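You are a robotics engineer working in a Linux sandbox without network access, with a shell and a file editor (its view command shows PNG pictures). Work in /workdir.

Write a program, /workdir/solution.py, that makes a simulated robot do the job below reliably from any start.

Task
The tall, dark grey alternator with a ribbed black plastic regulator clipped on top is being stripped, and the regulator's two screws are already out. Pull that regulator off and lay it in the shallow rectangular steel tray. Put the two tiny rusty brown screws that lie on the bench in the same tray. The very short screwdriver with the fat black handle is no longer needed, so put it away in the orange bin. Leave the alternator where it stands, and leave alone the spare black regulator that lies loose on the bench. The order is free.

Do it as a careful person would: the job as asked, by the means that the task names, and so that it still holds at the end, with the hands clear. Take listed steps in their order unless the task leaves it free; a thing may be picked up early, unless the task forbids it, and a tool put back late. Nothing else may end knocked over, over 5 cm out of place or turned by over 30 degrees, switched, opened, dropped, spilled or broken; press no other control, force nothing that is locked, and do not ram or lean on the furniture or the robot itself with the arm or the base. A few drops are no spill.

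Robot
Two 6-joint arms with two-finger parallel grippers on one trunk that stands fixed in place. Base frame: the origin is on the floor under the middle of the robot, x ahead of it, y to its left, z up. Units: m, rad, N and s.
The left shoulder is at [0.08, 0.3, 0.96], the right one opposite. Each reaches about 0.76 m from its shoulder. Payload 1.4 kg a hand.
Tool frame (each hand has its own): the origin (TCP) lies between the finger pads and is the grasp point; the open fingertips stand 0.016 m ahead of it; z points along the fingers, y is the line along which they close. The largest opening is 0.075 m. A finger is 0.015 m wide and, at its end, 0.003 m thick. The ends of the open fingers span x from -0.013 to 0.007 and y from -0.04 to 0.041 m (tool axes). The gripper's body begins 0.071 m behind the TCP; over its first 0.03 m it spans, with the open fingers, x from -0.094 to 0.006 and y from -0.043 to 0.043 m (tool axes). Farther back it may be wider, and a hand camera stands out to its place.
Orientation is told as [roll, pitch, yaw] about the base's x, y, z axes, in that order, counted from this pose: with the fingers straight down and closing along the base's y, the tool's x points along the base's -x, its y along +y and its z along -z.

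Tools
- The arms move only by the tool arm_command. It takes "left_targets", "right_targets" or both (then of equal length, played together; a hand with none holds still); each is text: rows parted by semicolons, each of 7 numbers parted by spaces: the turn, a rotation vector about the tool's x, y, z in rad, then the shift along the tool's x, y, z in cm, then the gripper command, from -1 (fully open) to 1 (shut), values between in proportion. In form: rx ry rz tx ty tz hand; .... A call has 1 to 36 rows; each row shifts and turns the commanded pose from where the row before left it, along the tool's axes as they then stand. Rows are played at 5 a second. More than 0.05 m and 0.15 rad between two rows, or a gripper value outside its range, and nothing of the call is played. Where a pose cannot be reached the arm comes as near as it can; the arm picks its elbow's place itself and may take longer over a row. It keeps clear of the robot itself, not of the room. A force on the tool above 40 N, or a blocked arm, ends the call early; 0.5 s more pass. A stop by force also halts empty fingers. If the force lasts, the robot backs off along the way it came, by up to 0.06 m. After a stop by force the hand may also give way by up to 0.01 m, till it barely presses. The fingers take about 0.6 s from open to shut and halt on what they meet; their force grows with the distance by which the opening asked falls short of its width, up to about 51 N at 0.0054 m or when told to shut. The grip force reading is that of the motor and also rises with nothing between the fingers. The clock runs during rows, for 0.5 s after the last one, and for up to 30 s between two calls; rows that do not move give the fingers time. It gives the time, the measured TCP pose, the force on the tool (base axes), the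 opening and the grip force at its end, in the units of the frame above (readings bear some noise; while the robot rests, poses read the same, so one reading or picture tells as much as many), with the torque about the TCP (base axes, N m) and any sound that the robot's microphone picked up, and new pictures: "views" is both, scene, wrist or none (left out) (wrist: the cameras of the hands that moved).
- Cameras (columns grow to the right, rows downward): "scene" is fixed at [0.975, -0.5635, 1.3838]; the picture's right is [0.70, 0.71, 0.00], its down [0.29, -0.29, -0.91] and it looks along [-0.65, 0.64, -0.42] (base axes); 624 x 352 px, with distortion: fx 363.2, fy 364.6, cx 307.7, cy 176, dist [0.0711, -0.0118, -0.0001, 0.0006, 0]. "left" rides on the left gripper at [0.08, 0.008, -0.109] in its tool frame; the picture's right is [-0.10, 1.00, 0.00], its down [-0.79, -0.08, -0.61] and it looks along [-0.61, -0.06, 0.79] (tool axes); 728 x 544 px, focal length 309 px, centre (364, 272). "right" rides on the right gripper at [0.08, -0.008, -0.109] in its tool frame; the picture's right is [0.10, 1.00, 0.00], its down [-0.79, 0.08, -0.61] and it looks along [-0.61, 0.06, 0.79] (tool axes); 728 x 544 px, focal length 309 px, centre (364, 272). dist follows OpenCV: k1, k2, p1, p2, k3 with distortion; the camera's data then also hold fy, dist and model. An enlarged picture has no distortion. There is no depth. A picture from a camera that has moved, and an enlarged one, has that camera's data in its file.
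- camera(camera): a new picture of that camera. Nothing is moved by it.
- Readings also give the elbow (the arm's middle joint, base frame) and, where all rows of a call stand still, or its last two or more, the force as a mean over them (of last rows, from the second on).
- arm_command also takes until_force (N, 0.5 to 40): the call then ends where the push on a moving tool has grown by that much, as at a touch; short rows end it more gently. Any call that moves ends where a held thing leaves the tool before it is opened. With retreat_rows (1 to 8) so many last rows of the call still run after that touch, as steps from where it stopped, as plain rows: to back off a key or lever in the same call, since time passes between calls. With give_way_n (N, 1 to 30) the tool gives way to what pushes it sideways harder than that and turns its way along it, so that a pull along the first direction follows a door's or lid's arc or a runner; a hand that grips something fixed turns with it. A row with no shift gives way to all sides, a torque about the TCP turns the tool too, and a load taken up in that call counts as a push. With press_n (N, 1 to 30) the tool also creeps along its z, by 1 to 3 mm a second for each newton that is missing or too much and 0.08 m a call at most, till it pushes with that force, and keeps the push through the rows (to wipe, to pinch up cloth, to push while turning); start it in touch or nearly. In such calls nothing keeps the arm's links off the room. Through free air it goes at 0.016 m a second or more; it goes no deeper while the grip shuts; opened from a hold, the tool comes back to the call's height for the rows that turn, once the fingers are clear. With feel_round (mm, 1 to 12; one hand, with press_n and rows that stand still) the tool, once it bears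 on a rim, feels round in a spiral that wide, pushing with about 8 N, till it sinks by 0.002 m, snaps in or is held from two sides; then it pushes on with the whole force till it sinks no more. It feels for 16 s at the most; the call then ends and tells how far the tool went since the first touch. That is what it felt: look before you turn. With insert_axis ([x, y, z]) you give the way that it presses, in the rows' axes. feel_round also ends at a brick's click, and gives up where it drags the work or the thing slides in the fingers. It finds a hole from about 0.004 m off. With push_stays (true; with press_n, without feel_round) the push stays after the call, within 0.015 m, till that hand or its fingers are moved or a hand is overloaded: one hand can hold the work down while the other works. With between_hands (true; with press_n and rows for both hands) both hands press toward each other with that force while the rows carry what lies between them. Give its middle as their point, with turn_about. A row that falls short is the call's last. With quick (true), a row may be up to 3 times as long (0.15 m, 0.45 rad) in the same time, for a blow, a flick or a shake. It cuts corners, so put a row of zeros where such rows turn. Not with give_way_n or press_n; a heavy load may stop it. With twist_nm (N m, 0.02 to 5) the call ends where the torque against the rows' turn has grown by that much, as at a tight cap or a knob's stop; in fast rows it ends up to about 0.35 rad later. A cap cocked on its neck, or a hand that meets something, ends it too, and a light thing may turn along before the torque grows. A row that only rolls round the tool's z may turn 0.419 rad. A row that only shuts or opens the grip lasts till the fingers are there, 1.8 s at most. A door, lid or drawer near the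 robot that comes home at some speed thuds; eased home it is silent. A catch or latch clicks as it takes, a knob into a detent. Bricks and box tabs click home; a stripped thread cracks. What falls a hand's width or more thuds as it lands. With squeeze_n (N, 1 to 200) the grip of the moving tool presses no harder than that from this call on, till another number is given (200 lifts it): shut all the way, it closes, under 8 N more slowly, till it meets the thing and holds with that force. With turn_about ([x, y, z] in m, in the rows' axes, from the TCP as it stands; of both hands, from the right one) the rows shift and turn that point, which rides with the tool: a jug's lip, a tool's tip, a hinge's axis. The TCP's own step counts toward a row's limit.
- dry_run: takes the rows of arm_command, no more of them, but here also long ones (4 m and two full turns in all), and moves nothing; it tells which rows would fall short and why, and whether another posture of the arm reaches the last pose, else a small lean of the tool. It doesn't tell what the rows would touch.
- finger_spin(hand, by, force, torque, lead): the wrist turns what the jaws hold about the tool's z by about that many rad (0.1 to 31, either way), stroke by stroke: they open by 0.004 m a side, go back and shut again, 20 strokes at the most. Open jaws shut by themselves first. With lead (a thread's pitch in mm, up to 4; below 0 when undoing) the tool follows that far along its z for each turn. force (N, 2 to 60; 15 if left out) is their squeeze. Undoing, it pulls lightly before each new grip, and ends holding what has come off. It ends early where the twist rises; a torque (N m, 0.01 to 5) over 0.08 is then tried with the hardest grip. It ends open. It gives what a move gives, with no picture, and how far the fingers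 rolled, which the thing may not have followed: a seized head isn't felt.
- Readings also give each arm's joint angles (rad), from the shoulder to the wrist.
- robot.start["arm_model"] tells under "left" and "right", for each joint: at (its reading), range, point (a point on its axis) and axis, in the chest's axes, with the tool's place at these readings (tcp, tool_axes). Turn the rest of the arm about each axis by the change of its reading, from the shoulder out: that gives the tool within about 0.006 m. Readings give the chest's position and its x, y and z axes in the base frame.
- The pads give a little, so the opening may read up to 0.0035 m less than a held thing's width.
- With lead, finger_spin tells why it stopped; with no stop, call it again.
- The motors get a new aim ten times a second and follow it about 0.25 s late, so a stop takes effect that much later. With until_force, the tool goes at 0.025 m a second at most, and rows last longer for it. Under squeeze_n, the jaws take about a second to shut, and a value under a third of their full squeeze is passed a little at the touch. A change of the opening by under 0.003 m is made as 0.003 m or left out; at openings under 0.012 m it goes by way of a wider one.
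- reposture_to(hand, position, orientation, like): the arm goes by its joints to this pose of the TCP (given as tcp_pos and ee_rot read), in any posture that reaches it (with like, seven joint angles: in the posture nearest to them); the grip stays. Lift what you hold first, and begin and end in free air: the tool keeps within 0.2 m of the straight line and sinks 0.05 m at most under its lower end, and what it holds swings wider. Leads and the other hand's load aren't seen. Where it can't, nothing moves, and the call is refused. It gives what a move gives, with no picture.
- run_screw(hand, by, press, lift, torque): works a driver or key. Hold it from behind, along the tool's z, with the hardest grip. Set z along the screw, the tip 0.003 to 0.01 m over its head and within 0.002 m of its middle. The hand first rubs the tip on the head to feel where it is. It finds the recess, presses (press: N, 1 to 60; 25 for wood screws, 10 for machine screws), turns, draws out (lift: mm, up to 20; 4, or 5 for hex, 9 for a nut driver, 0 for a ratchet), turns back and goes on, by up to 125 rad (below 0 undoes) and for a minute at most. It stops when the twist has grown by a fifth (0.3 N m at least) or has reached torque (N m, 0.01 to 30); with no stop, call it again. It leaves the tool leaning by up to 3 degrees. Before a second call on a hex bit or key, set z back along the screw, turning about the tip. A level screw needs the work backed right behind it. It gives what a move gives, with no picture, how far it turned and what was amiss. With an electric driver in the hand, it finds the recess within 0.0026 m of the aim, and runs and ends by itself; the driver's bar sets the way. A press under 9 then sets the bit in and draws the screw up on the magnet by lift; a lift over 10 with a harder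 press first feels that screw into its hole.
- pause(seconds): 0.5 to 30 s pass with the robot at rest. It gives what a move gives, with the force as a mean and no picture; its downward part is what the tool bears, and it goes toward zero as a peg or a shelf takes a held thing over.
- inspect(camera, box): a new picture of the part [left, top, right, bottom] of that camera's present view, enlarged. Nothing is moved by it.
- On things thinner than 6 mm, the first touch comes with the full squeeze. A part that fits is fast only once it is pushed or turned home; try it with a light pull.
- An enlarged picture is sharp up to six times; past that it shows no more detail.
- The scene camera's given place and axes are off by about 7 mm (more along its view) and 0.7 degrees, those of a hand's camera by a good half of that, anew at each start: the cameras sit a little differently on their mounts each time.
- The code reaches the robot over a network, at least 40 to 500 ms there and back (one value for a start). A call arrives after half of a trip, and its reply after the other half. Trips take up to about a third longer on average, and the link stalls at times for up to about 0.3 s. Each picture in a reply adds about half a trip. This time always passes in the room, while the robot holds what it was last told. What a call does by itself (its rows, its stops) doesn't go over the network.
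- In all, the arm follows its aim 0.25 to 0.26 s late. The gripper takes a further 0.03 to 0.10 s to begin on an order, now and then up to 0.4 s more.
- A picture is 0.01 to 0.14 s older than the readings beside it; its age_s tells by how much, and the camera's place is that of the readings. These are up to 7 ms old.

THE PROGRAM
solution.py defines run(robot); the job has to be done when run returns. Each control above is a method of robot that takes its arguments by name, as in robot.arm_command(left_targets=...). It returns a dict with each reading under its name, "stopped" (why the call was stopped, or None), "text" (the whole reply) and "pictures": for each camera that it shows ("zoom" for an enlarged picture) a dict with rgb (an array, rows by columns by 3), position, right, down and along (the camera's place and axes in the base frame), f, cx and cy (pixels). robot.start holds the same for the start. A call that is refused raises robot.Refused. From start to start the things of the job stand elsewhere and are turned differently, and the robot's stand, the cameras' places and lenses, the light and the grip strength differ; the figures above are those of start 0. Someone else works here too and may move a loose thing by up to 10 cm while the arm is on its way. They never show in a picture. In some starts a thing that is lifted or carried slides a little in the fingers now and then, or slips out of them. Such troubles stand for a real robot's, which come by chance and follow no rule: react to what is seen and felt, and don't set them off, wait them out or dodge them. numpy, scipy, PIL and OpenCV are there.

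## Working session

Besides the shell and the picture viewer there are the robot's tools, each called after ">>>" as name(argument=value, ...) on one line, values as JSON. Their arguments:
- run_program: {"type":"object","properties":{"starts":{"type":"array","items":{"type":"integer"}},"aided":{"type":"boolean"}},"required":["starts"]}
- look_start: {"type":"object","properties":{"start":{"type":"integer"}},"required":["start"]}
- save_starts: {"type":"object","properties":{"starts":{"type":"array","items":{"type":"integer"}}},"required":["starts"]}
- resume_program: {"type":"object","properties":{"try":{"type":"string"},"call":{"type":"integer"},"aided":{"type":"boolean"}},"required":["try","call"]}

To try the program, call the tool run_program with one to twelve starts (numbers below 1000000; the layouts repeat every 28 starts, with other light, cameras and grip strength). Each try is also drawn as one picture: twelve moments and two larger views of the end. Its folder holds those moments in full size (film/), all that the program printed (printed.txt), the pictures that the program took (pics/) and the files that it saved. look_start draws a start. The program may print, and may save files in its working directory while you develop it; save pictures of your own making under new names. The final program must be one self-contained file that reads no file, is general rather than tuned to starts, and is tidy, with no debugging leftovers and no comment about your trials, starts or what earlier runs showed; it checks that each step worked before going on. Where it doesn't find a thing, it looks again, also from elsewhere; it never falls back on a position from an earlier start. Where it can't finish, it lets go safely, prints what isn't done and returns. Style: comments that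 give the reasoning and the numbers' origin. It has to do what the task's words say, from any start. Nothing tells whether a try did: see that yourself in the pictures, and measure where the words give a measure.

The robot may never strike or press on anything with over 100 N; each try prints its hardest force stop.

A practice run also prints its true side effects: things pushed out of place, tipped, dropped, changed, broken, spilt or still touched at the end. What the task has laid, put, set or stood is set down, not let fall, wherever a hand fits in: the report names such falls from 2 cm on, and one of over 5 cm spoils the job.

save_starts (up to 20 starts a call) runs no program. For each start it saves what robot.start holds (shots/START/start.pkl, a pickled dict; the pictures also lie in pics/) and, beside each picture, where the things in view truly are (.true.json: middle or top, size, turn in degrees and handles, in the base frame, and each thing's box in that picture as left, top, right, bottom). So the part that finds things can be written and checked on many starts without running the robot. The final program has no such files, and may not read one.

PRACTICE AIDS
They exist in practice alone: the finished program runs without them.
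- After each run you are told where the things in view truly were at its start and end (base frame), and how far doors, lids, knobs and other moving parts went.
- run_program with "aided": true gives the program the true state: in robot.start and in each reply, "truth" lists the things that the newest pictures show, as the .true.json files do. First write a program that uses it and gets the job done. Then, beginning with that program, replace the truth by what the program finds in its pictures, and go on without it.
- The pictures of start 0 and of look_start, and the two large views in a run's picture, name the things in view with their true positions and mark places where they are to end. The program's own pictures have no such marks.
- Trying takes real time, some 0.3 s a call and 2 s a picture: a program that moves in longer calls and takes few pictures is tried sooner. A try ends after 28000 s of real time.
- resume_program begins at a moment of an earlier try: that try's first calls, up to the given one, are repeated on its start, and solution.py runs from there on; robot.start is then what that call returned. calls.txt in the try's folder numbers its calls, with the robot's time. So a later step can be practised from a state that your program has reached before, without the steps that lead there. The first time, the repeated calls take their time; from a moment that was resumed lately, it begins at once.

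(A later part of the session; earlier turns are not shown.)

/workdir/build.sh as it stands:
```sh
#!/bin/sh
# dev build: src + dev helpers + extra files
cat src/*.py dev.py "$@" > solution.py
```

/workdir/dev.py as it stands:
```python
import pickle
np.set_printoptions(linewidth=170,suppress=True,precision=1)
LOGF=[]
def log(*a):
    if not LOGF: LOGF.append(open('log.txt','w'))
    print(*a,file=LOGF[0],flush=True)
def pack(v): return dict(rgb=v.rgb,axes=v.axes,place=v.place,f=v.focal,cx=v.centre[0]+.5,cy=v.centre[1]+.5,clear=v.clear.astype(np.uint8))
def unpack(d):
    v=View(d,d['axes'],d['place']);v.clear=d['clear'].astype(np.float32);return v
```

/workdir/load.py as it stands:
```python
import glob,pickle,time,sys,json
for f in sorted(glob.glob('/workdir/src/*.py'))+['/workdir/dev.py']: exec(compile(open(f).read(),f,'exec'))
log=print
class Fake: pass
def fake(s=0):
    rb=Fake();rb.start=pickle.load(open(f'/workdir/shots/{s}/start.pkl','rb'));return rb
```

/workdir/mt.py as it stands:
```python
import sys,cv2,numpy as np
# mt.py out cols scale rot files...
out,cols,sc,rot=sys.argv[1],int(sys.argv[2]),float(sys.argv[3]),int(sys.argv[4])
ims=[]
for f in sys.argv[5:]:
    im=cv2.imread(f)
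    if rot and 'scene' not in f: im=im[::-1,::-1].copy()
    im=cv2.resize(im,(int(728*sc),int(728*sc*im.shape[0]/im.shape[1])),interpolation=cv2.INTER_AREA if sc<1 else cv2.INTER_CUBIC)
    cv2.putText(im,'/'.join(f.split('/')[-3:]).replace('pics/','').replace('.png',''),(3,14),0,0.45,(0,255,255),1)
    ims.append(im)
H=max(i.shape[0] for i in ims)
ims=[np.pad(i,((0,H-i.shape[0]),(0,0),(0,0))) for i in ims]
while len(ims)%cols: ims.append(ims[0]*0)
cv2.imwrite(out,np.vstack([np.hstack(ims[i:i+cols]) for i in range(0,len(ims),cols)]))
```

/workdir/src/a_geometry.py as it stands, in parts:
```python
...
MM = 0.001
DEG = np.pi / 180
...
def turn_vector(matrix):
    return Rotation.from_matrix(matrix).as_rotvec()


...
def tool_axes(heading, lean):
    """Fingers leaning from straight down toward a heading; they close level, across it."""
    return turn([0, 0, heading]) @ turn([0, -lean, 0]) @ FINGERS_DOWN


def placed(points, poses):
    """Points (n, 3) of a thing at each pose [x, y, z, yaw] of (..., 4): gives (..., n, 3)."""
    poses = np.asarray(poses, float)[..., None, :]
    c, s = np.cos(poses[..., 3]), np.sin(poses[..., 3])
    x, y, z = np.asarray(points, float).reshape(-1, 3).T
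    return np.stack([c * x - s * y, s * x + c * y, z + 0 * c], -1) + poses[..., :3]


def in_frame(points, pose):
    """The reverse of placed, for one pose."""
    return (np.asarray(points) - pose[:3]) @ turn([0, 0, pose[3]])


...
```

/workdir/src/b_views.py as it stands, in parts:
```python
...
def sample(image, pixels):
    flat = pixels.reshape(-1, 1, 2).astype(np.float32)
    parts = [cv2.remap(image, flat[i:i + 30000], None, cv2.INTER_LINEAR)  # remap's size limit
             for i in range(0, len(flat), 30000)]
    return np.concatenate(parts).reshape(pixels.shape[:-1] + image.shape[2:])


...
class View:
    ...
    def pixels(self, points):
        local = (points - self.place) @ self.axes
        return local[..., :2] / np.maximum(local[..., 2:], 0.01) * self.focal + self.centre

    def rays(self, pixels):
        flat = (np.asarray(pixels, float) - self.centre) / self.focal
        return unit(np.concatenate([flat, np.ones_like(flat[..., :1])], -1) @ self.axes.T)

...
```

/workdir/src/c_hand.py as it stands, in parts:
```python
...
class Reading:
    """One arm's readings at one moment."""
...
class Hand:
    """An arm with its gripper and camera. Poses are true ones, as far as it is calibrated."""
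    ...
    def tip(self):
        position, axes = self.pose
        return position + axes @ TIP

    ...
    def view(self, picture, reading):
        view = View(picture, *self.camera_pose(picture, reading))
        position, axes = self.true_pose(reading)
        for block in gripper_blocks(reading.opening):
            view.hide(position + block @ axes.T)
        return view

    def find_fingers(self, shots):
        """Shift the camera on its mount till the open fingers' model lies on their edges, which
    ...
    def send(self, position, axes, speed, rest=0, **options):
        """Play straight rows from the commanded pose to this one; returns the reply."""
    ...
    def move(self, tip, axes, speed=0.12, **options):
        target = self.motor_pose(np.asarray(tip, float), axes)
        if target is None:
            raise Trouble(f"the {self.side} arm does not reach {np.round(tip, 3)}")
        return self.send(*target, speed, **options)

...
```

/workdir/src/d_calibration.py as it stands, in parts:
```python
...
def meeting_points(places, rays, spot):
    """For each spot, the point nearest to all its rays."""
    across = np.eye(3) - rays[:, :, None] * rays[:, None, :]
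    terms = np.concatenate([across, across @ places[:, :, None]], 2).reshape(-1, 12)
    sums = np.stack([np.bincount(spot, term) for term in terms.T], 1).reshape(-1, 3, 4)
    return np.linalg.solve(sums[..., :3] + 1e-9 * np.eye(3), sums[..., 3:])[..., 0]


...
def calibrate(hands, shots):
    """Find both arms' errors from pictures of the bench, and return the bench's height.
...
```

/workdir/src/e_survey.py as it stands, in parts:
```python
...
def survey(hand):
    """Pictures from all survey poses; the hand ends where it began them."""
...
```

View /workdir/v/a.png

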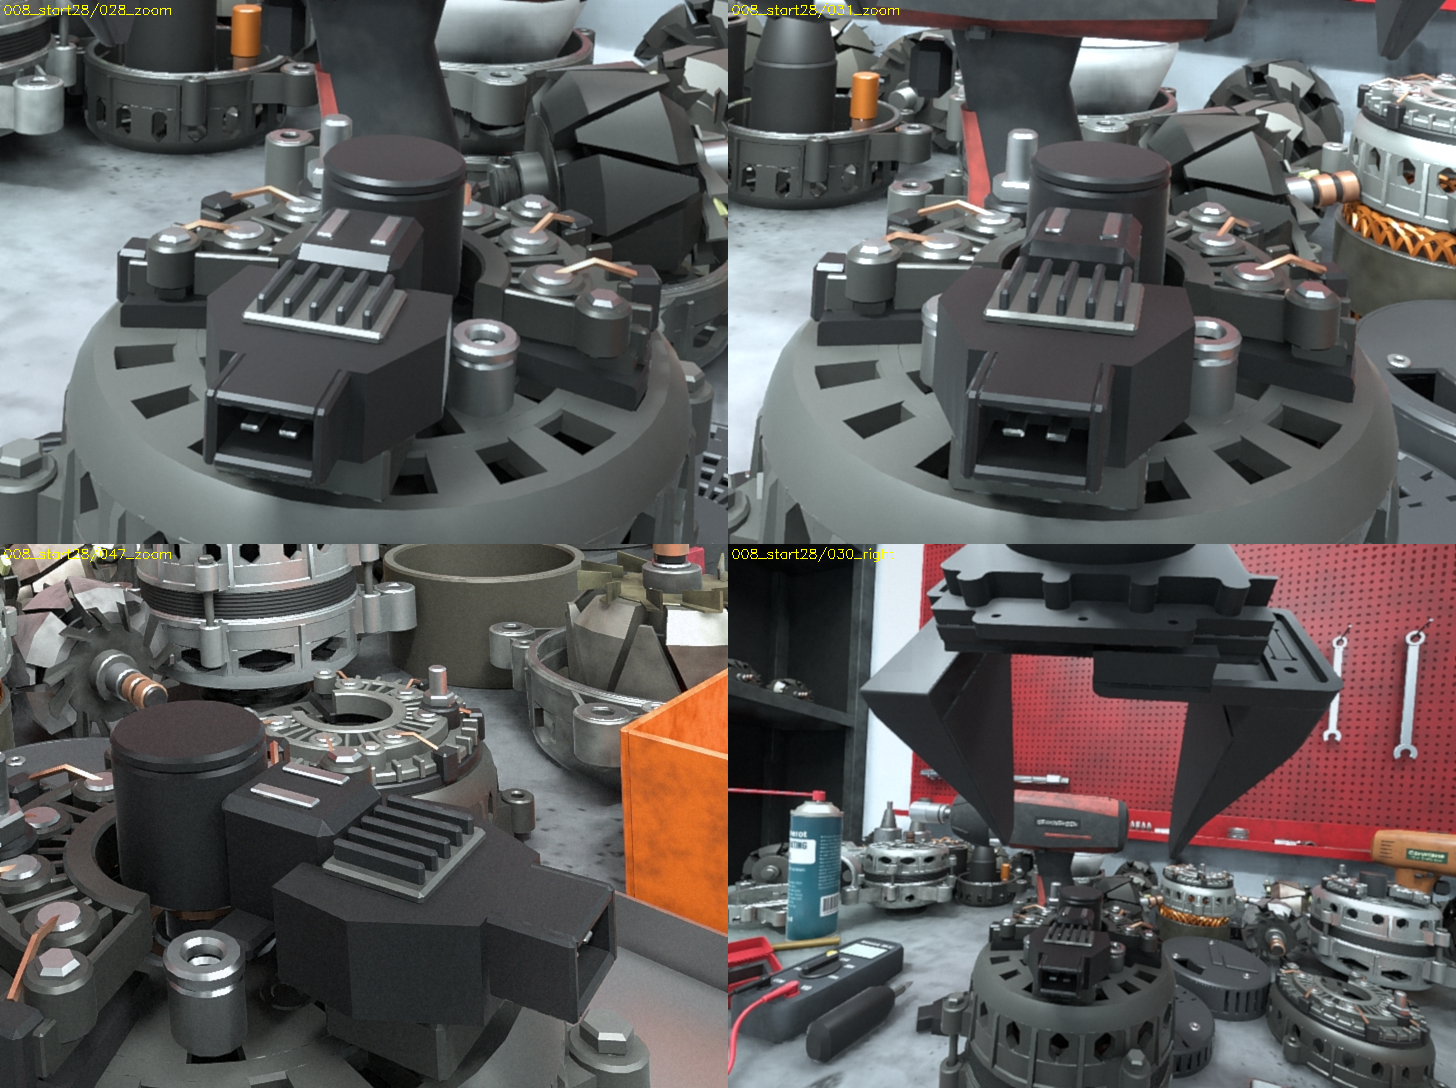

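```bash
cd /workdir && cat > m1.py <<'E'
exec(open('load.py').read())
D=pickle.load(open('runs/008_start28/data.pkl','rb'))
V=[unpack(z) for v,z in D['reg']]
def tri(obs):
    P=[];R=[]
    for i,(u,v) in obs.items():
        P.append(V[i].place);R.append(V[i].rays([727-u,543-v]))
    P=np.array(P);R=np.array(R)
    p=meeting_points(P,R,np.zeros(len(P),int))[0]
    return p,[np.round(V[i].pixels(p)-[727-u,543-v],0) for i,(u,v) in obs.items()]
pts={'conn L':{0:(204,397),1:(966-728,402),2:(577,404)},
'conn R':{0:(322,413),1:(1106-728,408),2:(614,346)},
'conn L bot':{0:(203,462),1:(960-728,478),2:(577,478)},
'body front L':{2:(481,384),1:(957-728,362)},
'body side near L':{0:(207,328),2:(349,383),1:(936-728,322)},
'body side far L':{0:(208,289),2:(273,339),1:(946-728,280)},
'body side near R':{0:(444,335),1:(1193-728,332)},
'plate near L':{0:(243,318),1:(985-728,318),2:(425,356)},
'plate near R':{0:(384,340),1:(1140-728,325),2:(487,293)},
'cap top':{0:(394,158),1:(1101-728,159),2:(188,186)},
}
out={}
for k,o in pts.items():
    p,e=tri(o);out[k]=p;print(k,p*1e3,e)
d=out['cap top']-(out['conn L']+out['conn R'])/2
yaw=np.arctan2(d[1],d[0]);print(yaw/DEG,D['bench'])
pose=np.r_[out['cap top'],yaw]
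for k,p in out.items(): print(k,in_frame(p,pose)*1e3)
E
python3 m1.py
```

```text
conn L [ 507.7   39.7 1017.7] [array([-2.,  2.]), array([ 3., -3.]), array([-0.,  0.])]
conn R [ 512.    21.9 1017.9] [array([-4.,  1.]), array([ 7., -7.]), array([1., 6.])]
conn L bot [ 508.    39.9 1006.9] [array([-2.,  2.]), array([ 2., -3.]), array([-0.,  1.])]
body front L [ 518.4   45.7 1017.9] [array([-1., -4.]), array([-2.,  4.])]
body side near L [ 532.8   56.3 1014.8] [array([-4., 13.]), array([ -6., -14.]), array([-2., -2.])]
body side far L [ 542.5   60.9 1017.8] [array([-13.,  18.]), array([-10., -25.]), array([5., 1.])]
body side near R [ 539.2   15.2 1018.8] [array([-0., -1.]), array([0., 1.])]
plate near L [ 527.7   46.2 1019.4] [array([-1.,  1.]), array([ 2., -3.]), array([0., 2.])]
plate near R [ 533.    22.9 1019.4] [array([-1.,  3.]), array([  4., -10.]), array([2., 7.])]
cap top [ 580.6   45.2 1030.6] [array([-2.,  2.]), array([ 2., -3.]), array([-0.,  2.])]
11.55537285673505 0.8764387555045261
conn L [-72.6   9.2 -12.9]
conn R [-71.9  -9.2 -12.7]
conn L bot [-72.3   9.3 -23.7]
body front L [-60.9  12.9 -12.8]
body side near L [-44.6  20.5 -15.9]
body side far L [-34.2  23.  -12.8]
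body side near R [-46.6 -21.2 -11.8]
plate near L [-51.7  11.6 -11.3]
plate near R [-51.2 -12.4 -11.2]
cap top [0. 0. 0.]
```

```bash
cd /workdir && cat >> load.py <<'E'
def ortho(v,pose,xs,ys,z,res,gamma=0.6):
    X,Y=np.meshgrid(np.arange(xs[1],xs[0],-res),np.arange(ys[1],ys[0],-res),indexing='ij')
    P=placed(np.stack([X,Y,0*X+z],-1).reshape(-1,3)*MM,pose).reshape(X.shape+(3,))
    im=(255*(sample(v.rgb,v.pixels(P))/255)**gamma).astype(np.uint8)[...,::-1].copy()
    st=10 if res<0.5 else 50
    for x in range(-900,900,st):
        r=int((xs[1]-x)/res);c=int((ys[1]-x)/res)
        for y in range(-900,900,st): cv2.circle(im,(int((ys[1]-y)/res),r),1,(0,255,255),-1)
        cv2.putText(im,str(x),(0,r),0,.35,(0,255,255));cv2.putText(im,str(x),(c,10),0,.35,(0,255,255))
    return im
def draw(v,lines,pose,im=None,col=(0,255,0),gamma=.6,flip=True):
    if im is None: im=(255*(v.rgb/255)**gamma).astype(np.uint8)[...,::-1].copy()
    for l in lines:
        px=v.pixels(placed(np.array(l),pose))
        cv2.polylines(im,[np.round(np.clip(px,-2000,2000)*8).astype(np.int32)],False,col,1,cv2.LINE_AA,3)
    return im[::-1,::-1].copy() if flip else im
def mont(ims,cols,out,sc=1):
    H=max(i.shape[0] for i in ims);W=max(i.shape[1] for i in ims)
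    ims=[np.pad(i,((0,H-i.shape[0]),(0,W-i.shape[1]),(0,0))) for i in ims]
    while len(ims)%cols: ims.append(ims[0]*0)
    m=np.vstack([np.hstack(ims[i:i+cols]) for i in range(0,len(ims),cols)])
    cv2.imwrite(out,m if sc==1 else cv2.resize(m,None,fx=sc,fy=sc,interpolation=cv2.INTER_AREA))
E
cat > m2.py <<'E'
exec(open('load.py').read())
D=pickle.load(open('runs/008_start28/data.pkl','rb'))
V=[unpack(z) for v,z in D['reg']]
pose=np.r_[.5806,.0452,1.0306,12*DEG]
mont([ortho(v,pose,(-80,20),(-35,35),-12.8,.15) for v in V],3,'v/a.png')
E
python3 m2.py
```

```text
(no output)
```

View /workdir/v/a.png

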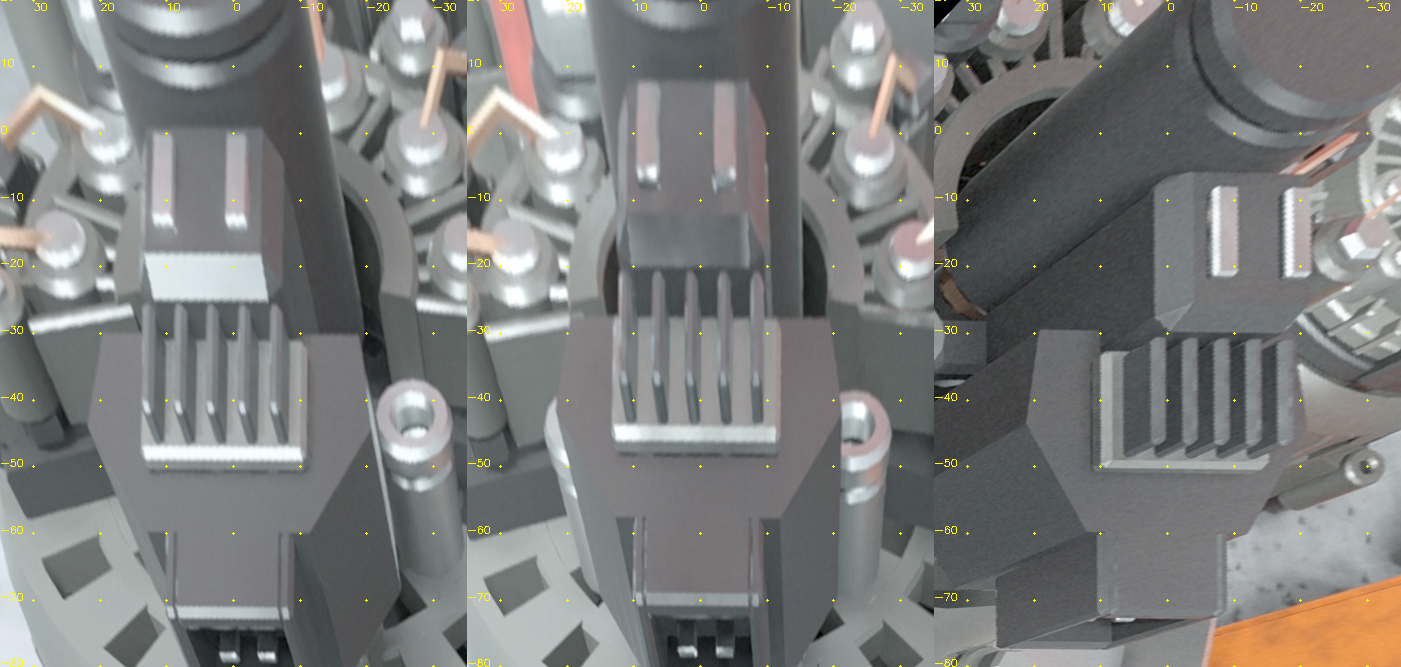

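```bash
cd /workdir
python3 mt.py v/a.png 2 1 1 $(ls runs/008_start28/pics/*zoom.png | sed -n '4p;5p;7p;8p')
```

```text
(no output)
```

View /workdir/v/a.png

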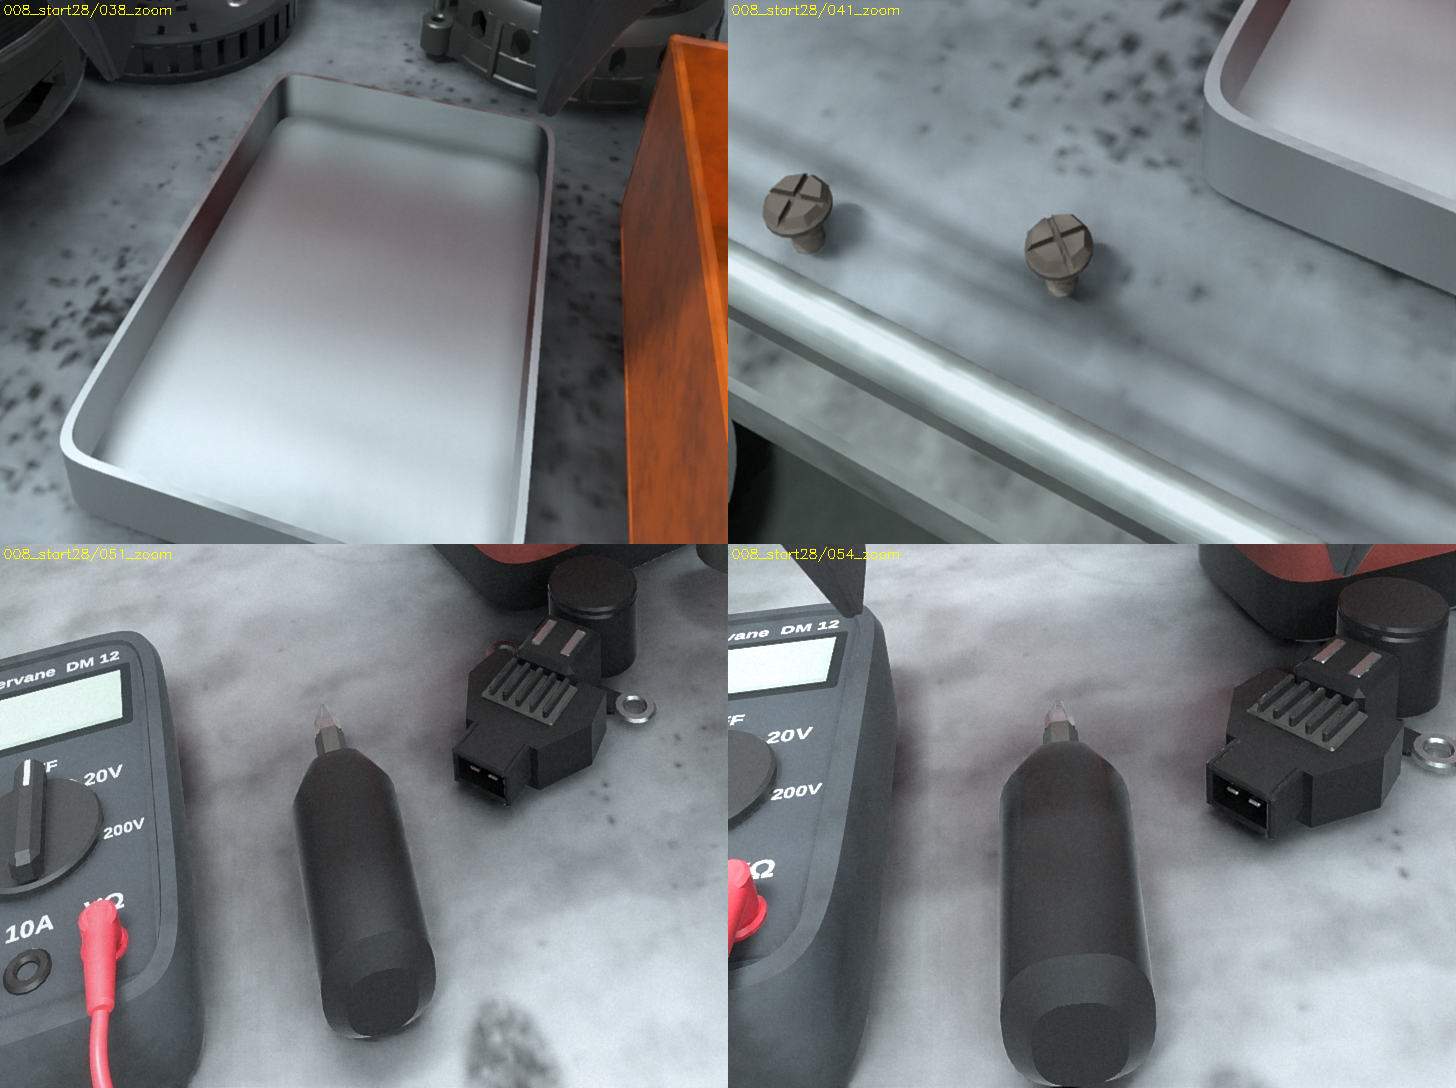

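```bash
cd /workdir && cat > m3.py <<'E'
exec(open('load.py').read())
D=pickle.load(open('runs/008_start28/data.pkl','rb'));b=D['bench']
t=[unpack(z) for v,z in D['tray']];d=[unpack(z) for v,z in D['driver']];S=[unpack(v) for v in D['survey']]
ims=[ortho(v,np.r_[.564,-.123,b,0],(-90,90),(-60,60),22,.35) for v in t]
ims+=[ortho(v,np.r_[.6,.24,b,0],(-60,60),(-35,35),16,.24) for v in d]
ims+=[ortho(v,np.r_[.544,-.248,b,0],(-100,100),(-65,65),70,.4) for v in S[7:11]]
mont(ims,4,'v/a.png')
E
python3 m3.py
```

```text
(no output)
```

View /workdir/v/a.png

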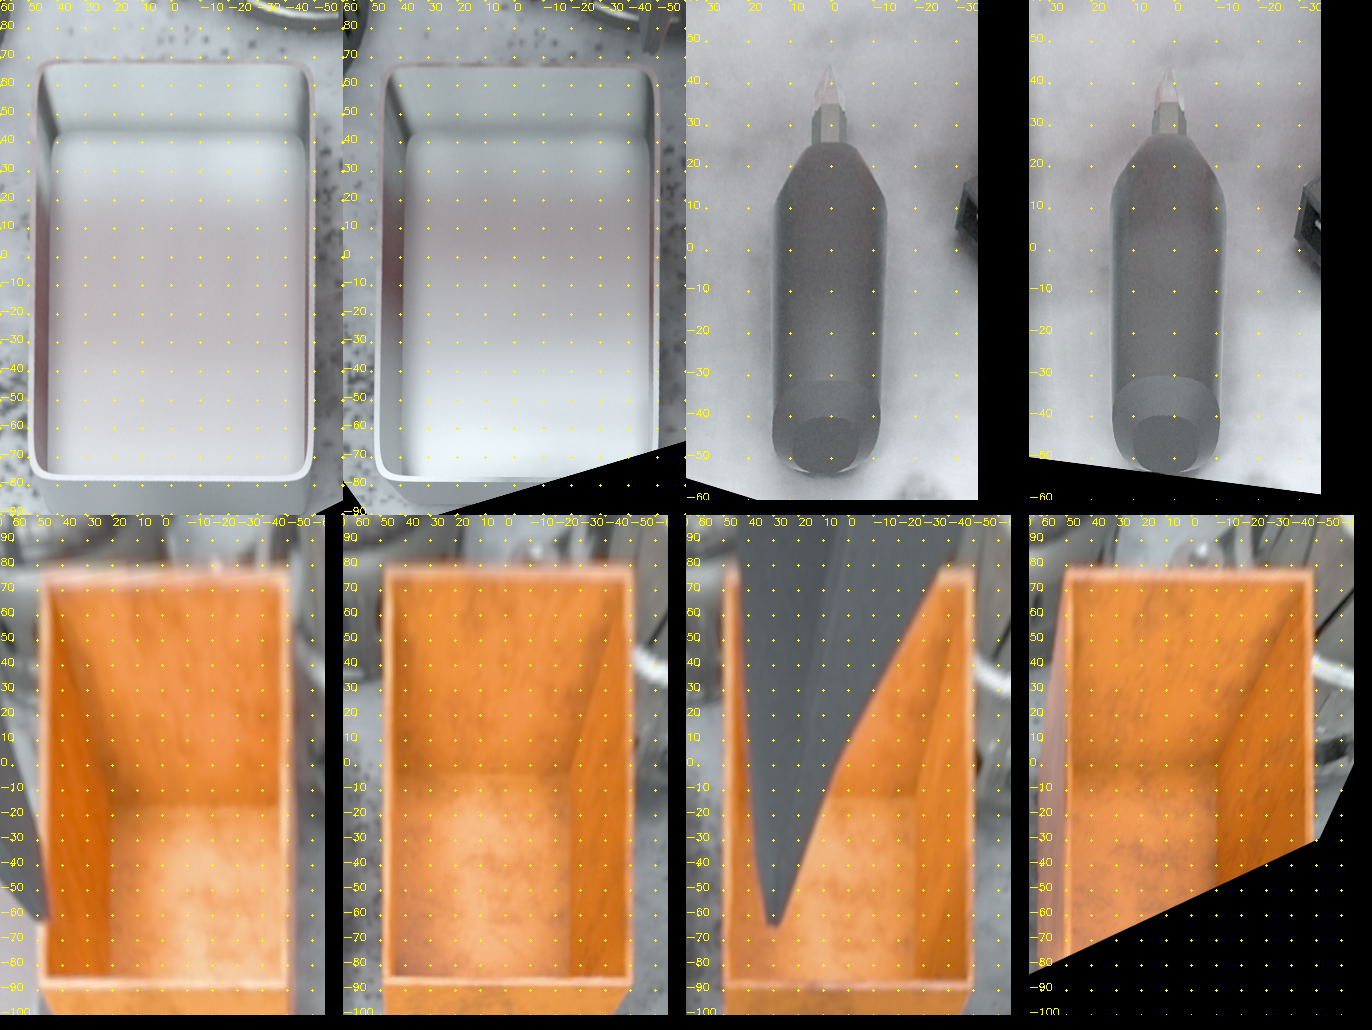

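```bash
cd /workdir
cat > e2.py <<'E'
def run(robot):
    H=[Hand(robot,s) for s in('left','right')];L,R=H;shots=[]
    for h in H:
        h.move([0.33,h.tip[1],0.98],tool_axes(0,10*DEG))
    for h in H:
        s=survey(h);log('fingers',h.find_fingers(s),h.mount_shift*1e3);shots+=[(h,*x) for x in s]
    bench=calibrate(H,shots);log('bench %.4f'%bench,len(calibrate.debug[0]),np.median(calibrate.debug[1]))
    D={'bench':bench,'survey':[pack(h.view(p,r)) for h,p,r in shots],'points':calibrate.debug[0]}
    pickle.dump(D,open('data.pkl','wb'))
    h=R
    def st(tag): log(tag,(h.reading.position-h.aim[0])*1e3,turn_vector(h.reading.axes@h.aim[1].T)/DEG,h.reading.force)
    def wait(n):
        for i in range(n):
            h.reading=Reading(robot.pause(seconds=.5),h.side,h.chain,h.reading);st('   wait')
    A=tool_axes(.2,35*DEG)
    h.move([.39,-.1,1.0],A);st('fast');wait(3)
    h.move([.39,-.1,.96],A,.04);st('down40');wait(2)
    h.move([.39,-.1,.94],A,.02);st('down20');wait(1)
    for d in ([0,0,-2],[0,0,2],[0,2,0],[0,-2,0],[2,0,0],[-2,0,0]):
        for i in range(5):
            h.send(h.aim[0]+np.array(d)*MM,h.aim[1],.02);st(d)
        wait(1)
E
./build.sh e2.py
```

```text
(no output)
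```

>>> run_program(starts=[2,4,6,10])

```text
start 2: the program ran to its end; ended at 98 s after 63 calls; force stops 0; side effects: none; picture: runs/009_start2/film.png
truly, at the start (base frame, m): worn regulator middle [0.498, 0.036, 1.022], turned -78.0 degrees; steel parts tray top [0.51, -0.125, 0.883], turned 0.0 degrees; steel parts tray middle [0.51, -0.125, 0.891], turned 0.0 degrees; regulator screw middle [0.42, -0.05, 0.886], turned -90.0 degrees; stubby screwdriver middle [0.545, 0.237, 0.896], turned -90.0 degrees; orange parts bin middle [0.49, -0.25, 0.915], turned 0.0 degrees; red test lead middle [0.401, 0.185, 0.831]; black test lead middle [0.401, 0.154, 0.806]; red tool tin middle [0.471, 0.413, 0.892], turned -19.0 degrees; red test probe middle [0.434, 0.151, 0.885], turned -22.0 degrees; cross bit middle [0.463, 0.424, 0.89], turned -105.0 degrees; cross-peen hammer middle [0.46, -0.535, 0.894], turned -102.0 degrees; multimeter dial middle [0.553, 0.312, 0.915], turned to 0.0 degrees (shut -100.0, open 100.0); red tin lid middle [0.491, 0.469, 0.892], turned to 180.0 degrees (shut 0.0, open 180.0); digital multimeter middle [0.562, 0.313, 0.901], turned -86.0 degrees; black test probe middle [0.469, 0.089, 0.885], turned -26.0 degrees
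truly, at the end (base frame, m): worn regulator middle [0.498, 0.036, 1.022], turned -78.0 degrees; steel parts tray top [0.51, -0.125, 0.883], turned 0.0 degrees; regulator screw middle [0.401, -0.165, 0.886], turned -171.0 degrees; steel parts tray middle [0.51, -0.125, 0.891], turned 0.0 degrees; regulator screw middle [0.42, -0.05, 0.886], turned -90.0 degrees; stubby screwdriver middle [0.545, 0.237, 0.896], turned -90.0 degrees; orange parts bin middle [0.49, -0.25, 0.915], turned 0.0 degrees; dirty alternator middle [0.525, 0.042, 0.956], turned -78.0 degrees; black test probe middle [0.469, 0.089, 0.885], turned -26.0 degrees; red test probe middle [0.434, 0.151, 0.885], turned -22.0 degrees; red tool tin middle [0.471, 0.413, 0.892], turned -19.0 degrees; cross bit middle [0.463, 0.424, 0.89], turned -105.0 degrees; multimeter dial middle [0.553, 0.312, 0.915], turned to 0.0 degrees (shut -100.0, open 100.0); vented cover middle [0.639, -0.005, 0.891], turned -82.0 degrees; small bench drawer middle [0.544, -0.225, 0.753], slid to 0.0 (shut 0.0, open 0.32); red test lead middle [0.401, 0.185, 0.831]
truly, parts that move: multimeter dial turns from -100 (shut) to 100 (open) degrees: 0 at the start, 0 to 0 on the way, 0 at the end; red tin lid turns from 0 (shut) to 180 (open) degrees: 180 at the start, 180 to 180 on the way, 180 at the end; wrench socket turns from 0 (shut) to 360 (open) degrees: 0 at the start, 0 to 0 on the way, 0 at the end; yellow hold button slides from 0 (shut) to 2 (open) mm: -0 at the start, -0 to -0 on the way, -0 at the end; battery release button slides from 0 (shut) to 2 (open) mm: -0 at the start, -0 to -0 on the way, -0 at the end; wrench direction switch slides from -3 (shut) to 3 (open) mm: -3 at the start, -3 to -3 on the way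, -3 at the end; wrench trigger slides from 0 (shut) to 7 (open) mm: -0 at the start, -0 to -0 on the way, -0 at the end; small bench drawer slides from 0 (shut) to 320 (open) mm: 0 at the start, 0 to 0 on the way, 0 at the end

start 4: the program ran to its end; ended at 106 s after 63 calls; force stops 0; side effects: none; picture: runs/009_start4/film.png
truly, at the start (base frame, m): worn regulator middle [0.498, -0.014, 1.022], turned -78.0 degrees; regulator screw middle [0.403, -0.118, 0.886], turned -170.0 degrees; steel parts tray middle [0.51, -0.175, 0.891], turned 0.0 degrees; stubby screwdriver middle [0.545, 0.187, 0.896], turned -90.0 degrees; orange parts bin middle [0.49, -0.3, 0.915], turned 0.0 degrees; red tool tin middle [0.471, 0.363, 0.892], turned -19.0 degrees; red test lead middle [0.401, 0.135, 0.831]; red tin lid middle [0.491, 0.419, 0.892], turned to 180.0 degrees (shut 0.0, open 180.0); black test lead middle [0.401, 0.104, 0.806]; red test probe middle [0.434, 0.101, 0.885], turned -22.0 degrees; cross-peen hammer middle [0.46, -0.585, 0.894], turned -102.0 degrees; multimeter dial middle [0.553, 0.262, 0.915], turned to 0.0 degrees (shut -100.0, open 100.0); digital multimeter middle [0.562, 0.263, 0.901], turned -86.0 degrees; small bench drawer middle [0.544, -0.275, 0.753], slid to 0.0 (shut 0.0, open 0.32); black test probe middle [0.469, 0.039, 0.885], turned -26.0 degrees; short brown hose middle [0.591, 0.437, 0.886]
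truly, at the end (base frame, m): worn regulator middle [0.498, -0.014, 1.022], turned -78.0 degrees; steel parts tray top [0.51, -0.175, 0.883], turned 0.0 degrees; regulator screw middle [0.403, -0.118, 0.886], turned -170.0 degrees; steel parts tray middle [0.51, -0.175, 0.891], turned 0.0 degrees; regulator screw middle [0.401, -0.184, 0.886], turned -21.0 degrees; stubby screwdriver middle [0.545, 0.187, 0.896], turned -90.0 degrees; orange parts bin middle [0.49, -0.3, 0.915], turned 0.0 degrees; dirty alternator middle [0.525, -0.008, 0.956], turned -78.0 degrees; black test probe middle [0.469, 0.039, 0.885], turned -26.0 degrees; red test probe middle [0.434, 0.101, 0.885], turned -22.0 degrees; red tool tin middle [0.471, 0.363, 0.892], turned -19.0 degrees; black test lead middle [0.401, 0.104, 0.806]; vented cover middle [0.639, -0.055, 0.891], turned -82.0 degrees; red test lead middle [0.401, 0.135, 0.831]; red tin lid middle [0.491, 0.419, 0.892], turned to 180.0 degrees (shut 0.0, open 180.0); multimeter dial middle [0.553, 0.262, 0.915], turned to 0.0 degrees (shut -100.0, open 100.0)
truly, parts that move: red tin lid turns from 0 (shut) to 180 (open) degrees: 180 at the start, 180 to 180 on the way, 180 at the end; multimeter dial turns from -100 (shut) to 100 (open) degrees: 0 at the start, 0 to 0 on the way, 0 at the end; small bench drawer slides from 0 (shut) to 320 (open) mm: 0 at the start, 0 to 0 on the way, 0 at the end; wrench socket turns from 0 (shut) to 360 (open) degrees: 0 at the start, 0 to 0 on the way, 0 at the end; yellow hold button slides from 0 (shut) to 2 (open) mm: -0 at the start, -0 to -0 on the way, -0 at the end; wrench direction switch slides from -3 (shut) to 3 (open) mm: -3 at the start, -3 to -3 on the way, -3 at the end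; wrench trigger slides from 0 (shut) to 7 (open) mm: -0 at the start, -0 to -0 on the way, -0 at the end; red spray button slides from 0 (shut) to 2 (open) mm: -0 at the start, -0 to -0 on the way, -0 at the end

start 6: the program ran to its end; ended at 94 s after 63 calls; force stops 0; side effects: none; picture: runs/009_start6/film.png
truly, at the start (base frame, m): worn regulator middle [0.598, 0.036, 1.022], turned -78.0 degrees; steel parts tray top [0.61, -0.125, 0.883], turned 0.0 degrees; regulator screw middle [0.506, -0.082, 0.886], turned -106.0 degrees; steel parts tray middle [0.61, -0.125, 0.891], turned 0.0 degrees; regulator screw middle [0.513, -0.113, 0.886], turned -113.0 degrees; stubby screwdriver middle [0.645, 0.237, 0.896], turned -90.0 degrees; orange parts bin middle [0.59, -0.25, 0.915], turned 0.0 degrees; red test lead middle [0.501, 0.185, 0.831]; black test lead middle [0.501, 0.154, 0.806]; red tool tin middle [0.571, 0.413, 0.892], turned -19.0 degrees; red test probe middle [0.534, 0.151, 0.885], turned -22.0 degrees; cross-peen hammer middle [0.56, -0.535, 0.894], turned -102.0 degrees; red tin lid middle [0.591, 0.469, 0.892], turned to 180.0 degrees (shut 0.0, open 180.0); multimeter dial middle [0.653, 0.312, 0.915], turned to 0.0 degrees (shut -100.0, open 100.0); digital multimeter middle [0.662, 0.313, 0.901], turned -86.0 degrees; black test probe middle [0.569, 0.089, 0.885], turned -26.0 degrees
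truly, at the end (base frame, m): worn regulator middle [0.598, 0.036, 1.022], turned -78.0 degrees; steel parts tray top [0.61, -0.125, 0.883], turned 0.0 degrees; regulator screw middle [0.506, -0.082, 0.886], turned -106.0 degrees; steel parts tray middle [0.61, -0.125, 0.891], turned 0.0 degrees; regulator screw middle [0.513, -0.113, 0.886], turned -113.0 degrees; stubby screwdriver middle [0.645, 0.237, 0.896], turned -90.0 degrees; orange parts bin middle [0.59, -0.25, 0.915], turned 0.0 degrees; black test probe middle [0.569, 0.089, 0.885], turned -26.0 degrees; dirty alternator middle [0.625, 0.042, 0.956], turned -78.0 degrees; red test probe middle [0.534, 0.151, 0.885], turned -22.0 degrees; black test lead middle [0.501, 0.154, 0.806]; red tool tin middle [0.571, 0.413, 0.892], turned -19.0 degrees; red test lead middle [0.501, 0.185, 0.831]; small bench drawer middle [0.644, -0.225, 0.753], slid to 0.0 (shut 0.0, open 0.32); multimeter dial middle [0.653, 0.312, 0.915], turned to 0.0 degrees (shut -100.0, open 100.0); red tin lid middle [0.591, 0.469, 0.892], turned to 180.0 degrees (shut 0.0, open 180.0)
truly, parts that move: red tin lid turns from 0 (shut) to 180 (open) degrees: 180 at the start, 180 to 180 on the way, 180 at the end; multimeter dial turns from -100 (shut) to 100 (open) degrees: 0 at the start, 0 to 0 on the way, 0 at the end; small bench drawer slides from 0 (shut) to 320 (open) mm: 0 at the start, 0 to 0 on the way, 0 at the end; wrench socket turns from 0 (shut) to 360 (open) degrees: 0 at the start, 0 to 0 on the way, 0 at the end; wrench direction switch slides from -3 (shut) to 3 (open) mm: -3 at the start, -3 to -3 on the way, -3 at the end

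start 10: the program ran to its end; ended at 93 s after 63 calls; force stops 0; side effects: none; picture: runs/009_start10/film.png
truly, at the start (base frame, m): worn regulator middle [0.498, 0.086, 1.022], turned -78.0 degrees; steel parts tray top [0.51, -0.075, 0.883], turned 0.0 degrees; regulator screw middle [0.415, -0.067, 0.886], turned 19.0 degrees; steel parts tray middle [0.51, -0.075, 0.891], turned 0.0 degrees; regulator screw middle [0.401, 0.037, 0.886], turned -20.0 degrees; stubby screwdriver middle [0.545, 0.287, 0.896], turned -90.0 degrees; orange parts bin middle [0.49, -0.2, 0.915], turned 0.0 degrees; red test lead middle [0.401, 0.235, 0.831]; black test lead middle [0.401, 0.204, 0.806]; red test probe middle [0.434, 0.201, 0.885], turned -22.0 degrees; cross-peen hammer middle [0.46, -0.485, 0.894], turned -102.0 degrees; black test probe middle [0.469, 0.139, 0.885], turned -26.0 degrees; red tool tin middle [0.471, 0.463, 0.892], turned -19.0 degrees; cross bit middle [0.463, 0.474, 0.89], turned -105.0 degrees; flat bit middle [0.501, 0.457, 0.89], turned -117.0 degrees; multimeter dial middle [0.553, 0.362, 0.915], turned to 0.0 degrees (shut -100.0, open 100.0)
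truly, at the end (base frame, m): worn regulator middle [0.498, 0.086, 1.022], turned -78.0 degrees; steel parts tray top [0.51, -0.075, 0.883], turned 0.0 degrees; regulator screw middle [0.415, -0.067, 0.886], turned 19.0 degrees; steel parts tray middle [0.51, -0.075, 0.891], turned 0.0 degrees; regulator screw middle [0.401, 0.037, 0.886], turned -20.0 degrees; stubby screwdriver middle [0.545, 0.287, 0.896], turned -90.0 degrees; orange parts bin middle [0.49, -0.2, 0.915], turned 0.0 degrees; dirty alternator middle [0.525, 0.092, 0.956], turned -78.0 degrees; red test probe middle [0.434, 0.201, 0.885], turned -22.0 degrees; black test probe middle [0.469, 0.139, 0.885], turned -26.0 degrees; small bench drawer middle [0.544, -0.175, 0.753], slid to 0.0 (shut 0.0, open 0.32); red test lead middle [0.401, 0.235, 0.831]; multimeter dial middle [0.553, 0.362, 0.915], turned to 0.0 degrees (shut -100.0, open 100.0); red tool tin middle [0.471, 0.463, 0.892], turned -19.0 degrees; wrench socket middle [0.637, 0.313, 1.07], turned to 0.0 degrees (shut 0.0, open 360.0); cross-peen hammer middle [0.46, -0.485, 0.894], turned -102.0 degrees
truly, parts that move: multimeter dial turns from -100 (shut) to 100 (open) degrees: 0 at the start, 0 to 0 on the way, 0 at the end; wrench socket turns from 0 (shut) to 360 (open) degrees: 0 at the start, 0 to 0 on the way, 0 at the end; wrench direction switch slides from -3 (shut) to 3 (open) mm: -3 at the start, -3 to -3 on the way, -3 at the end; wrench trigger slides from 0 (shut) to 7 (open) mm: -0 at the start, -0 to -0 on the way, -0 at the end; small bench drawer slides from 0 (shut) to 320 (open) mm: 0 at the start, 0 to 0 on the way, 0 at the end
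```

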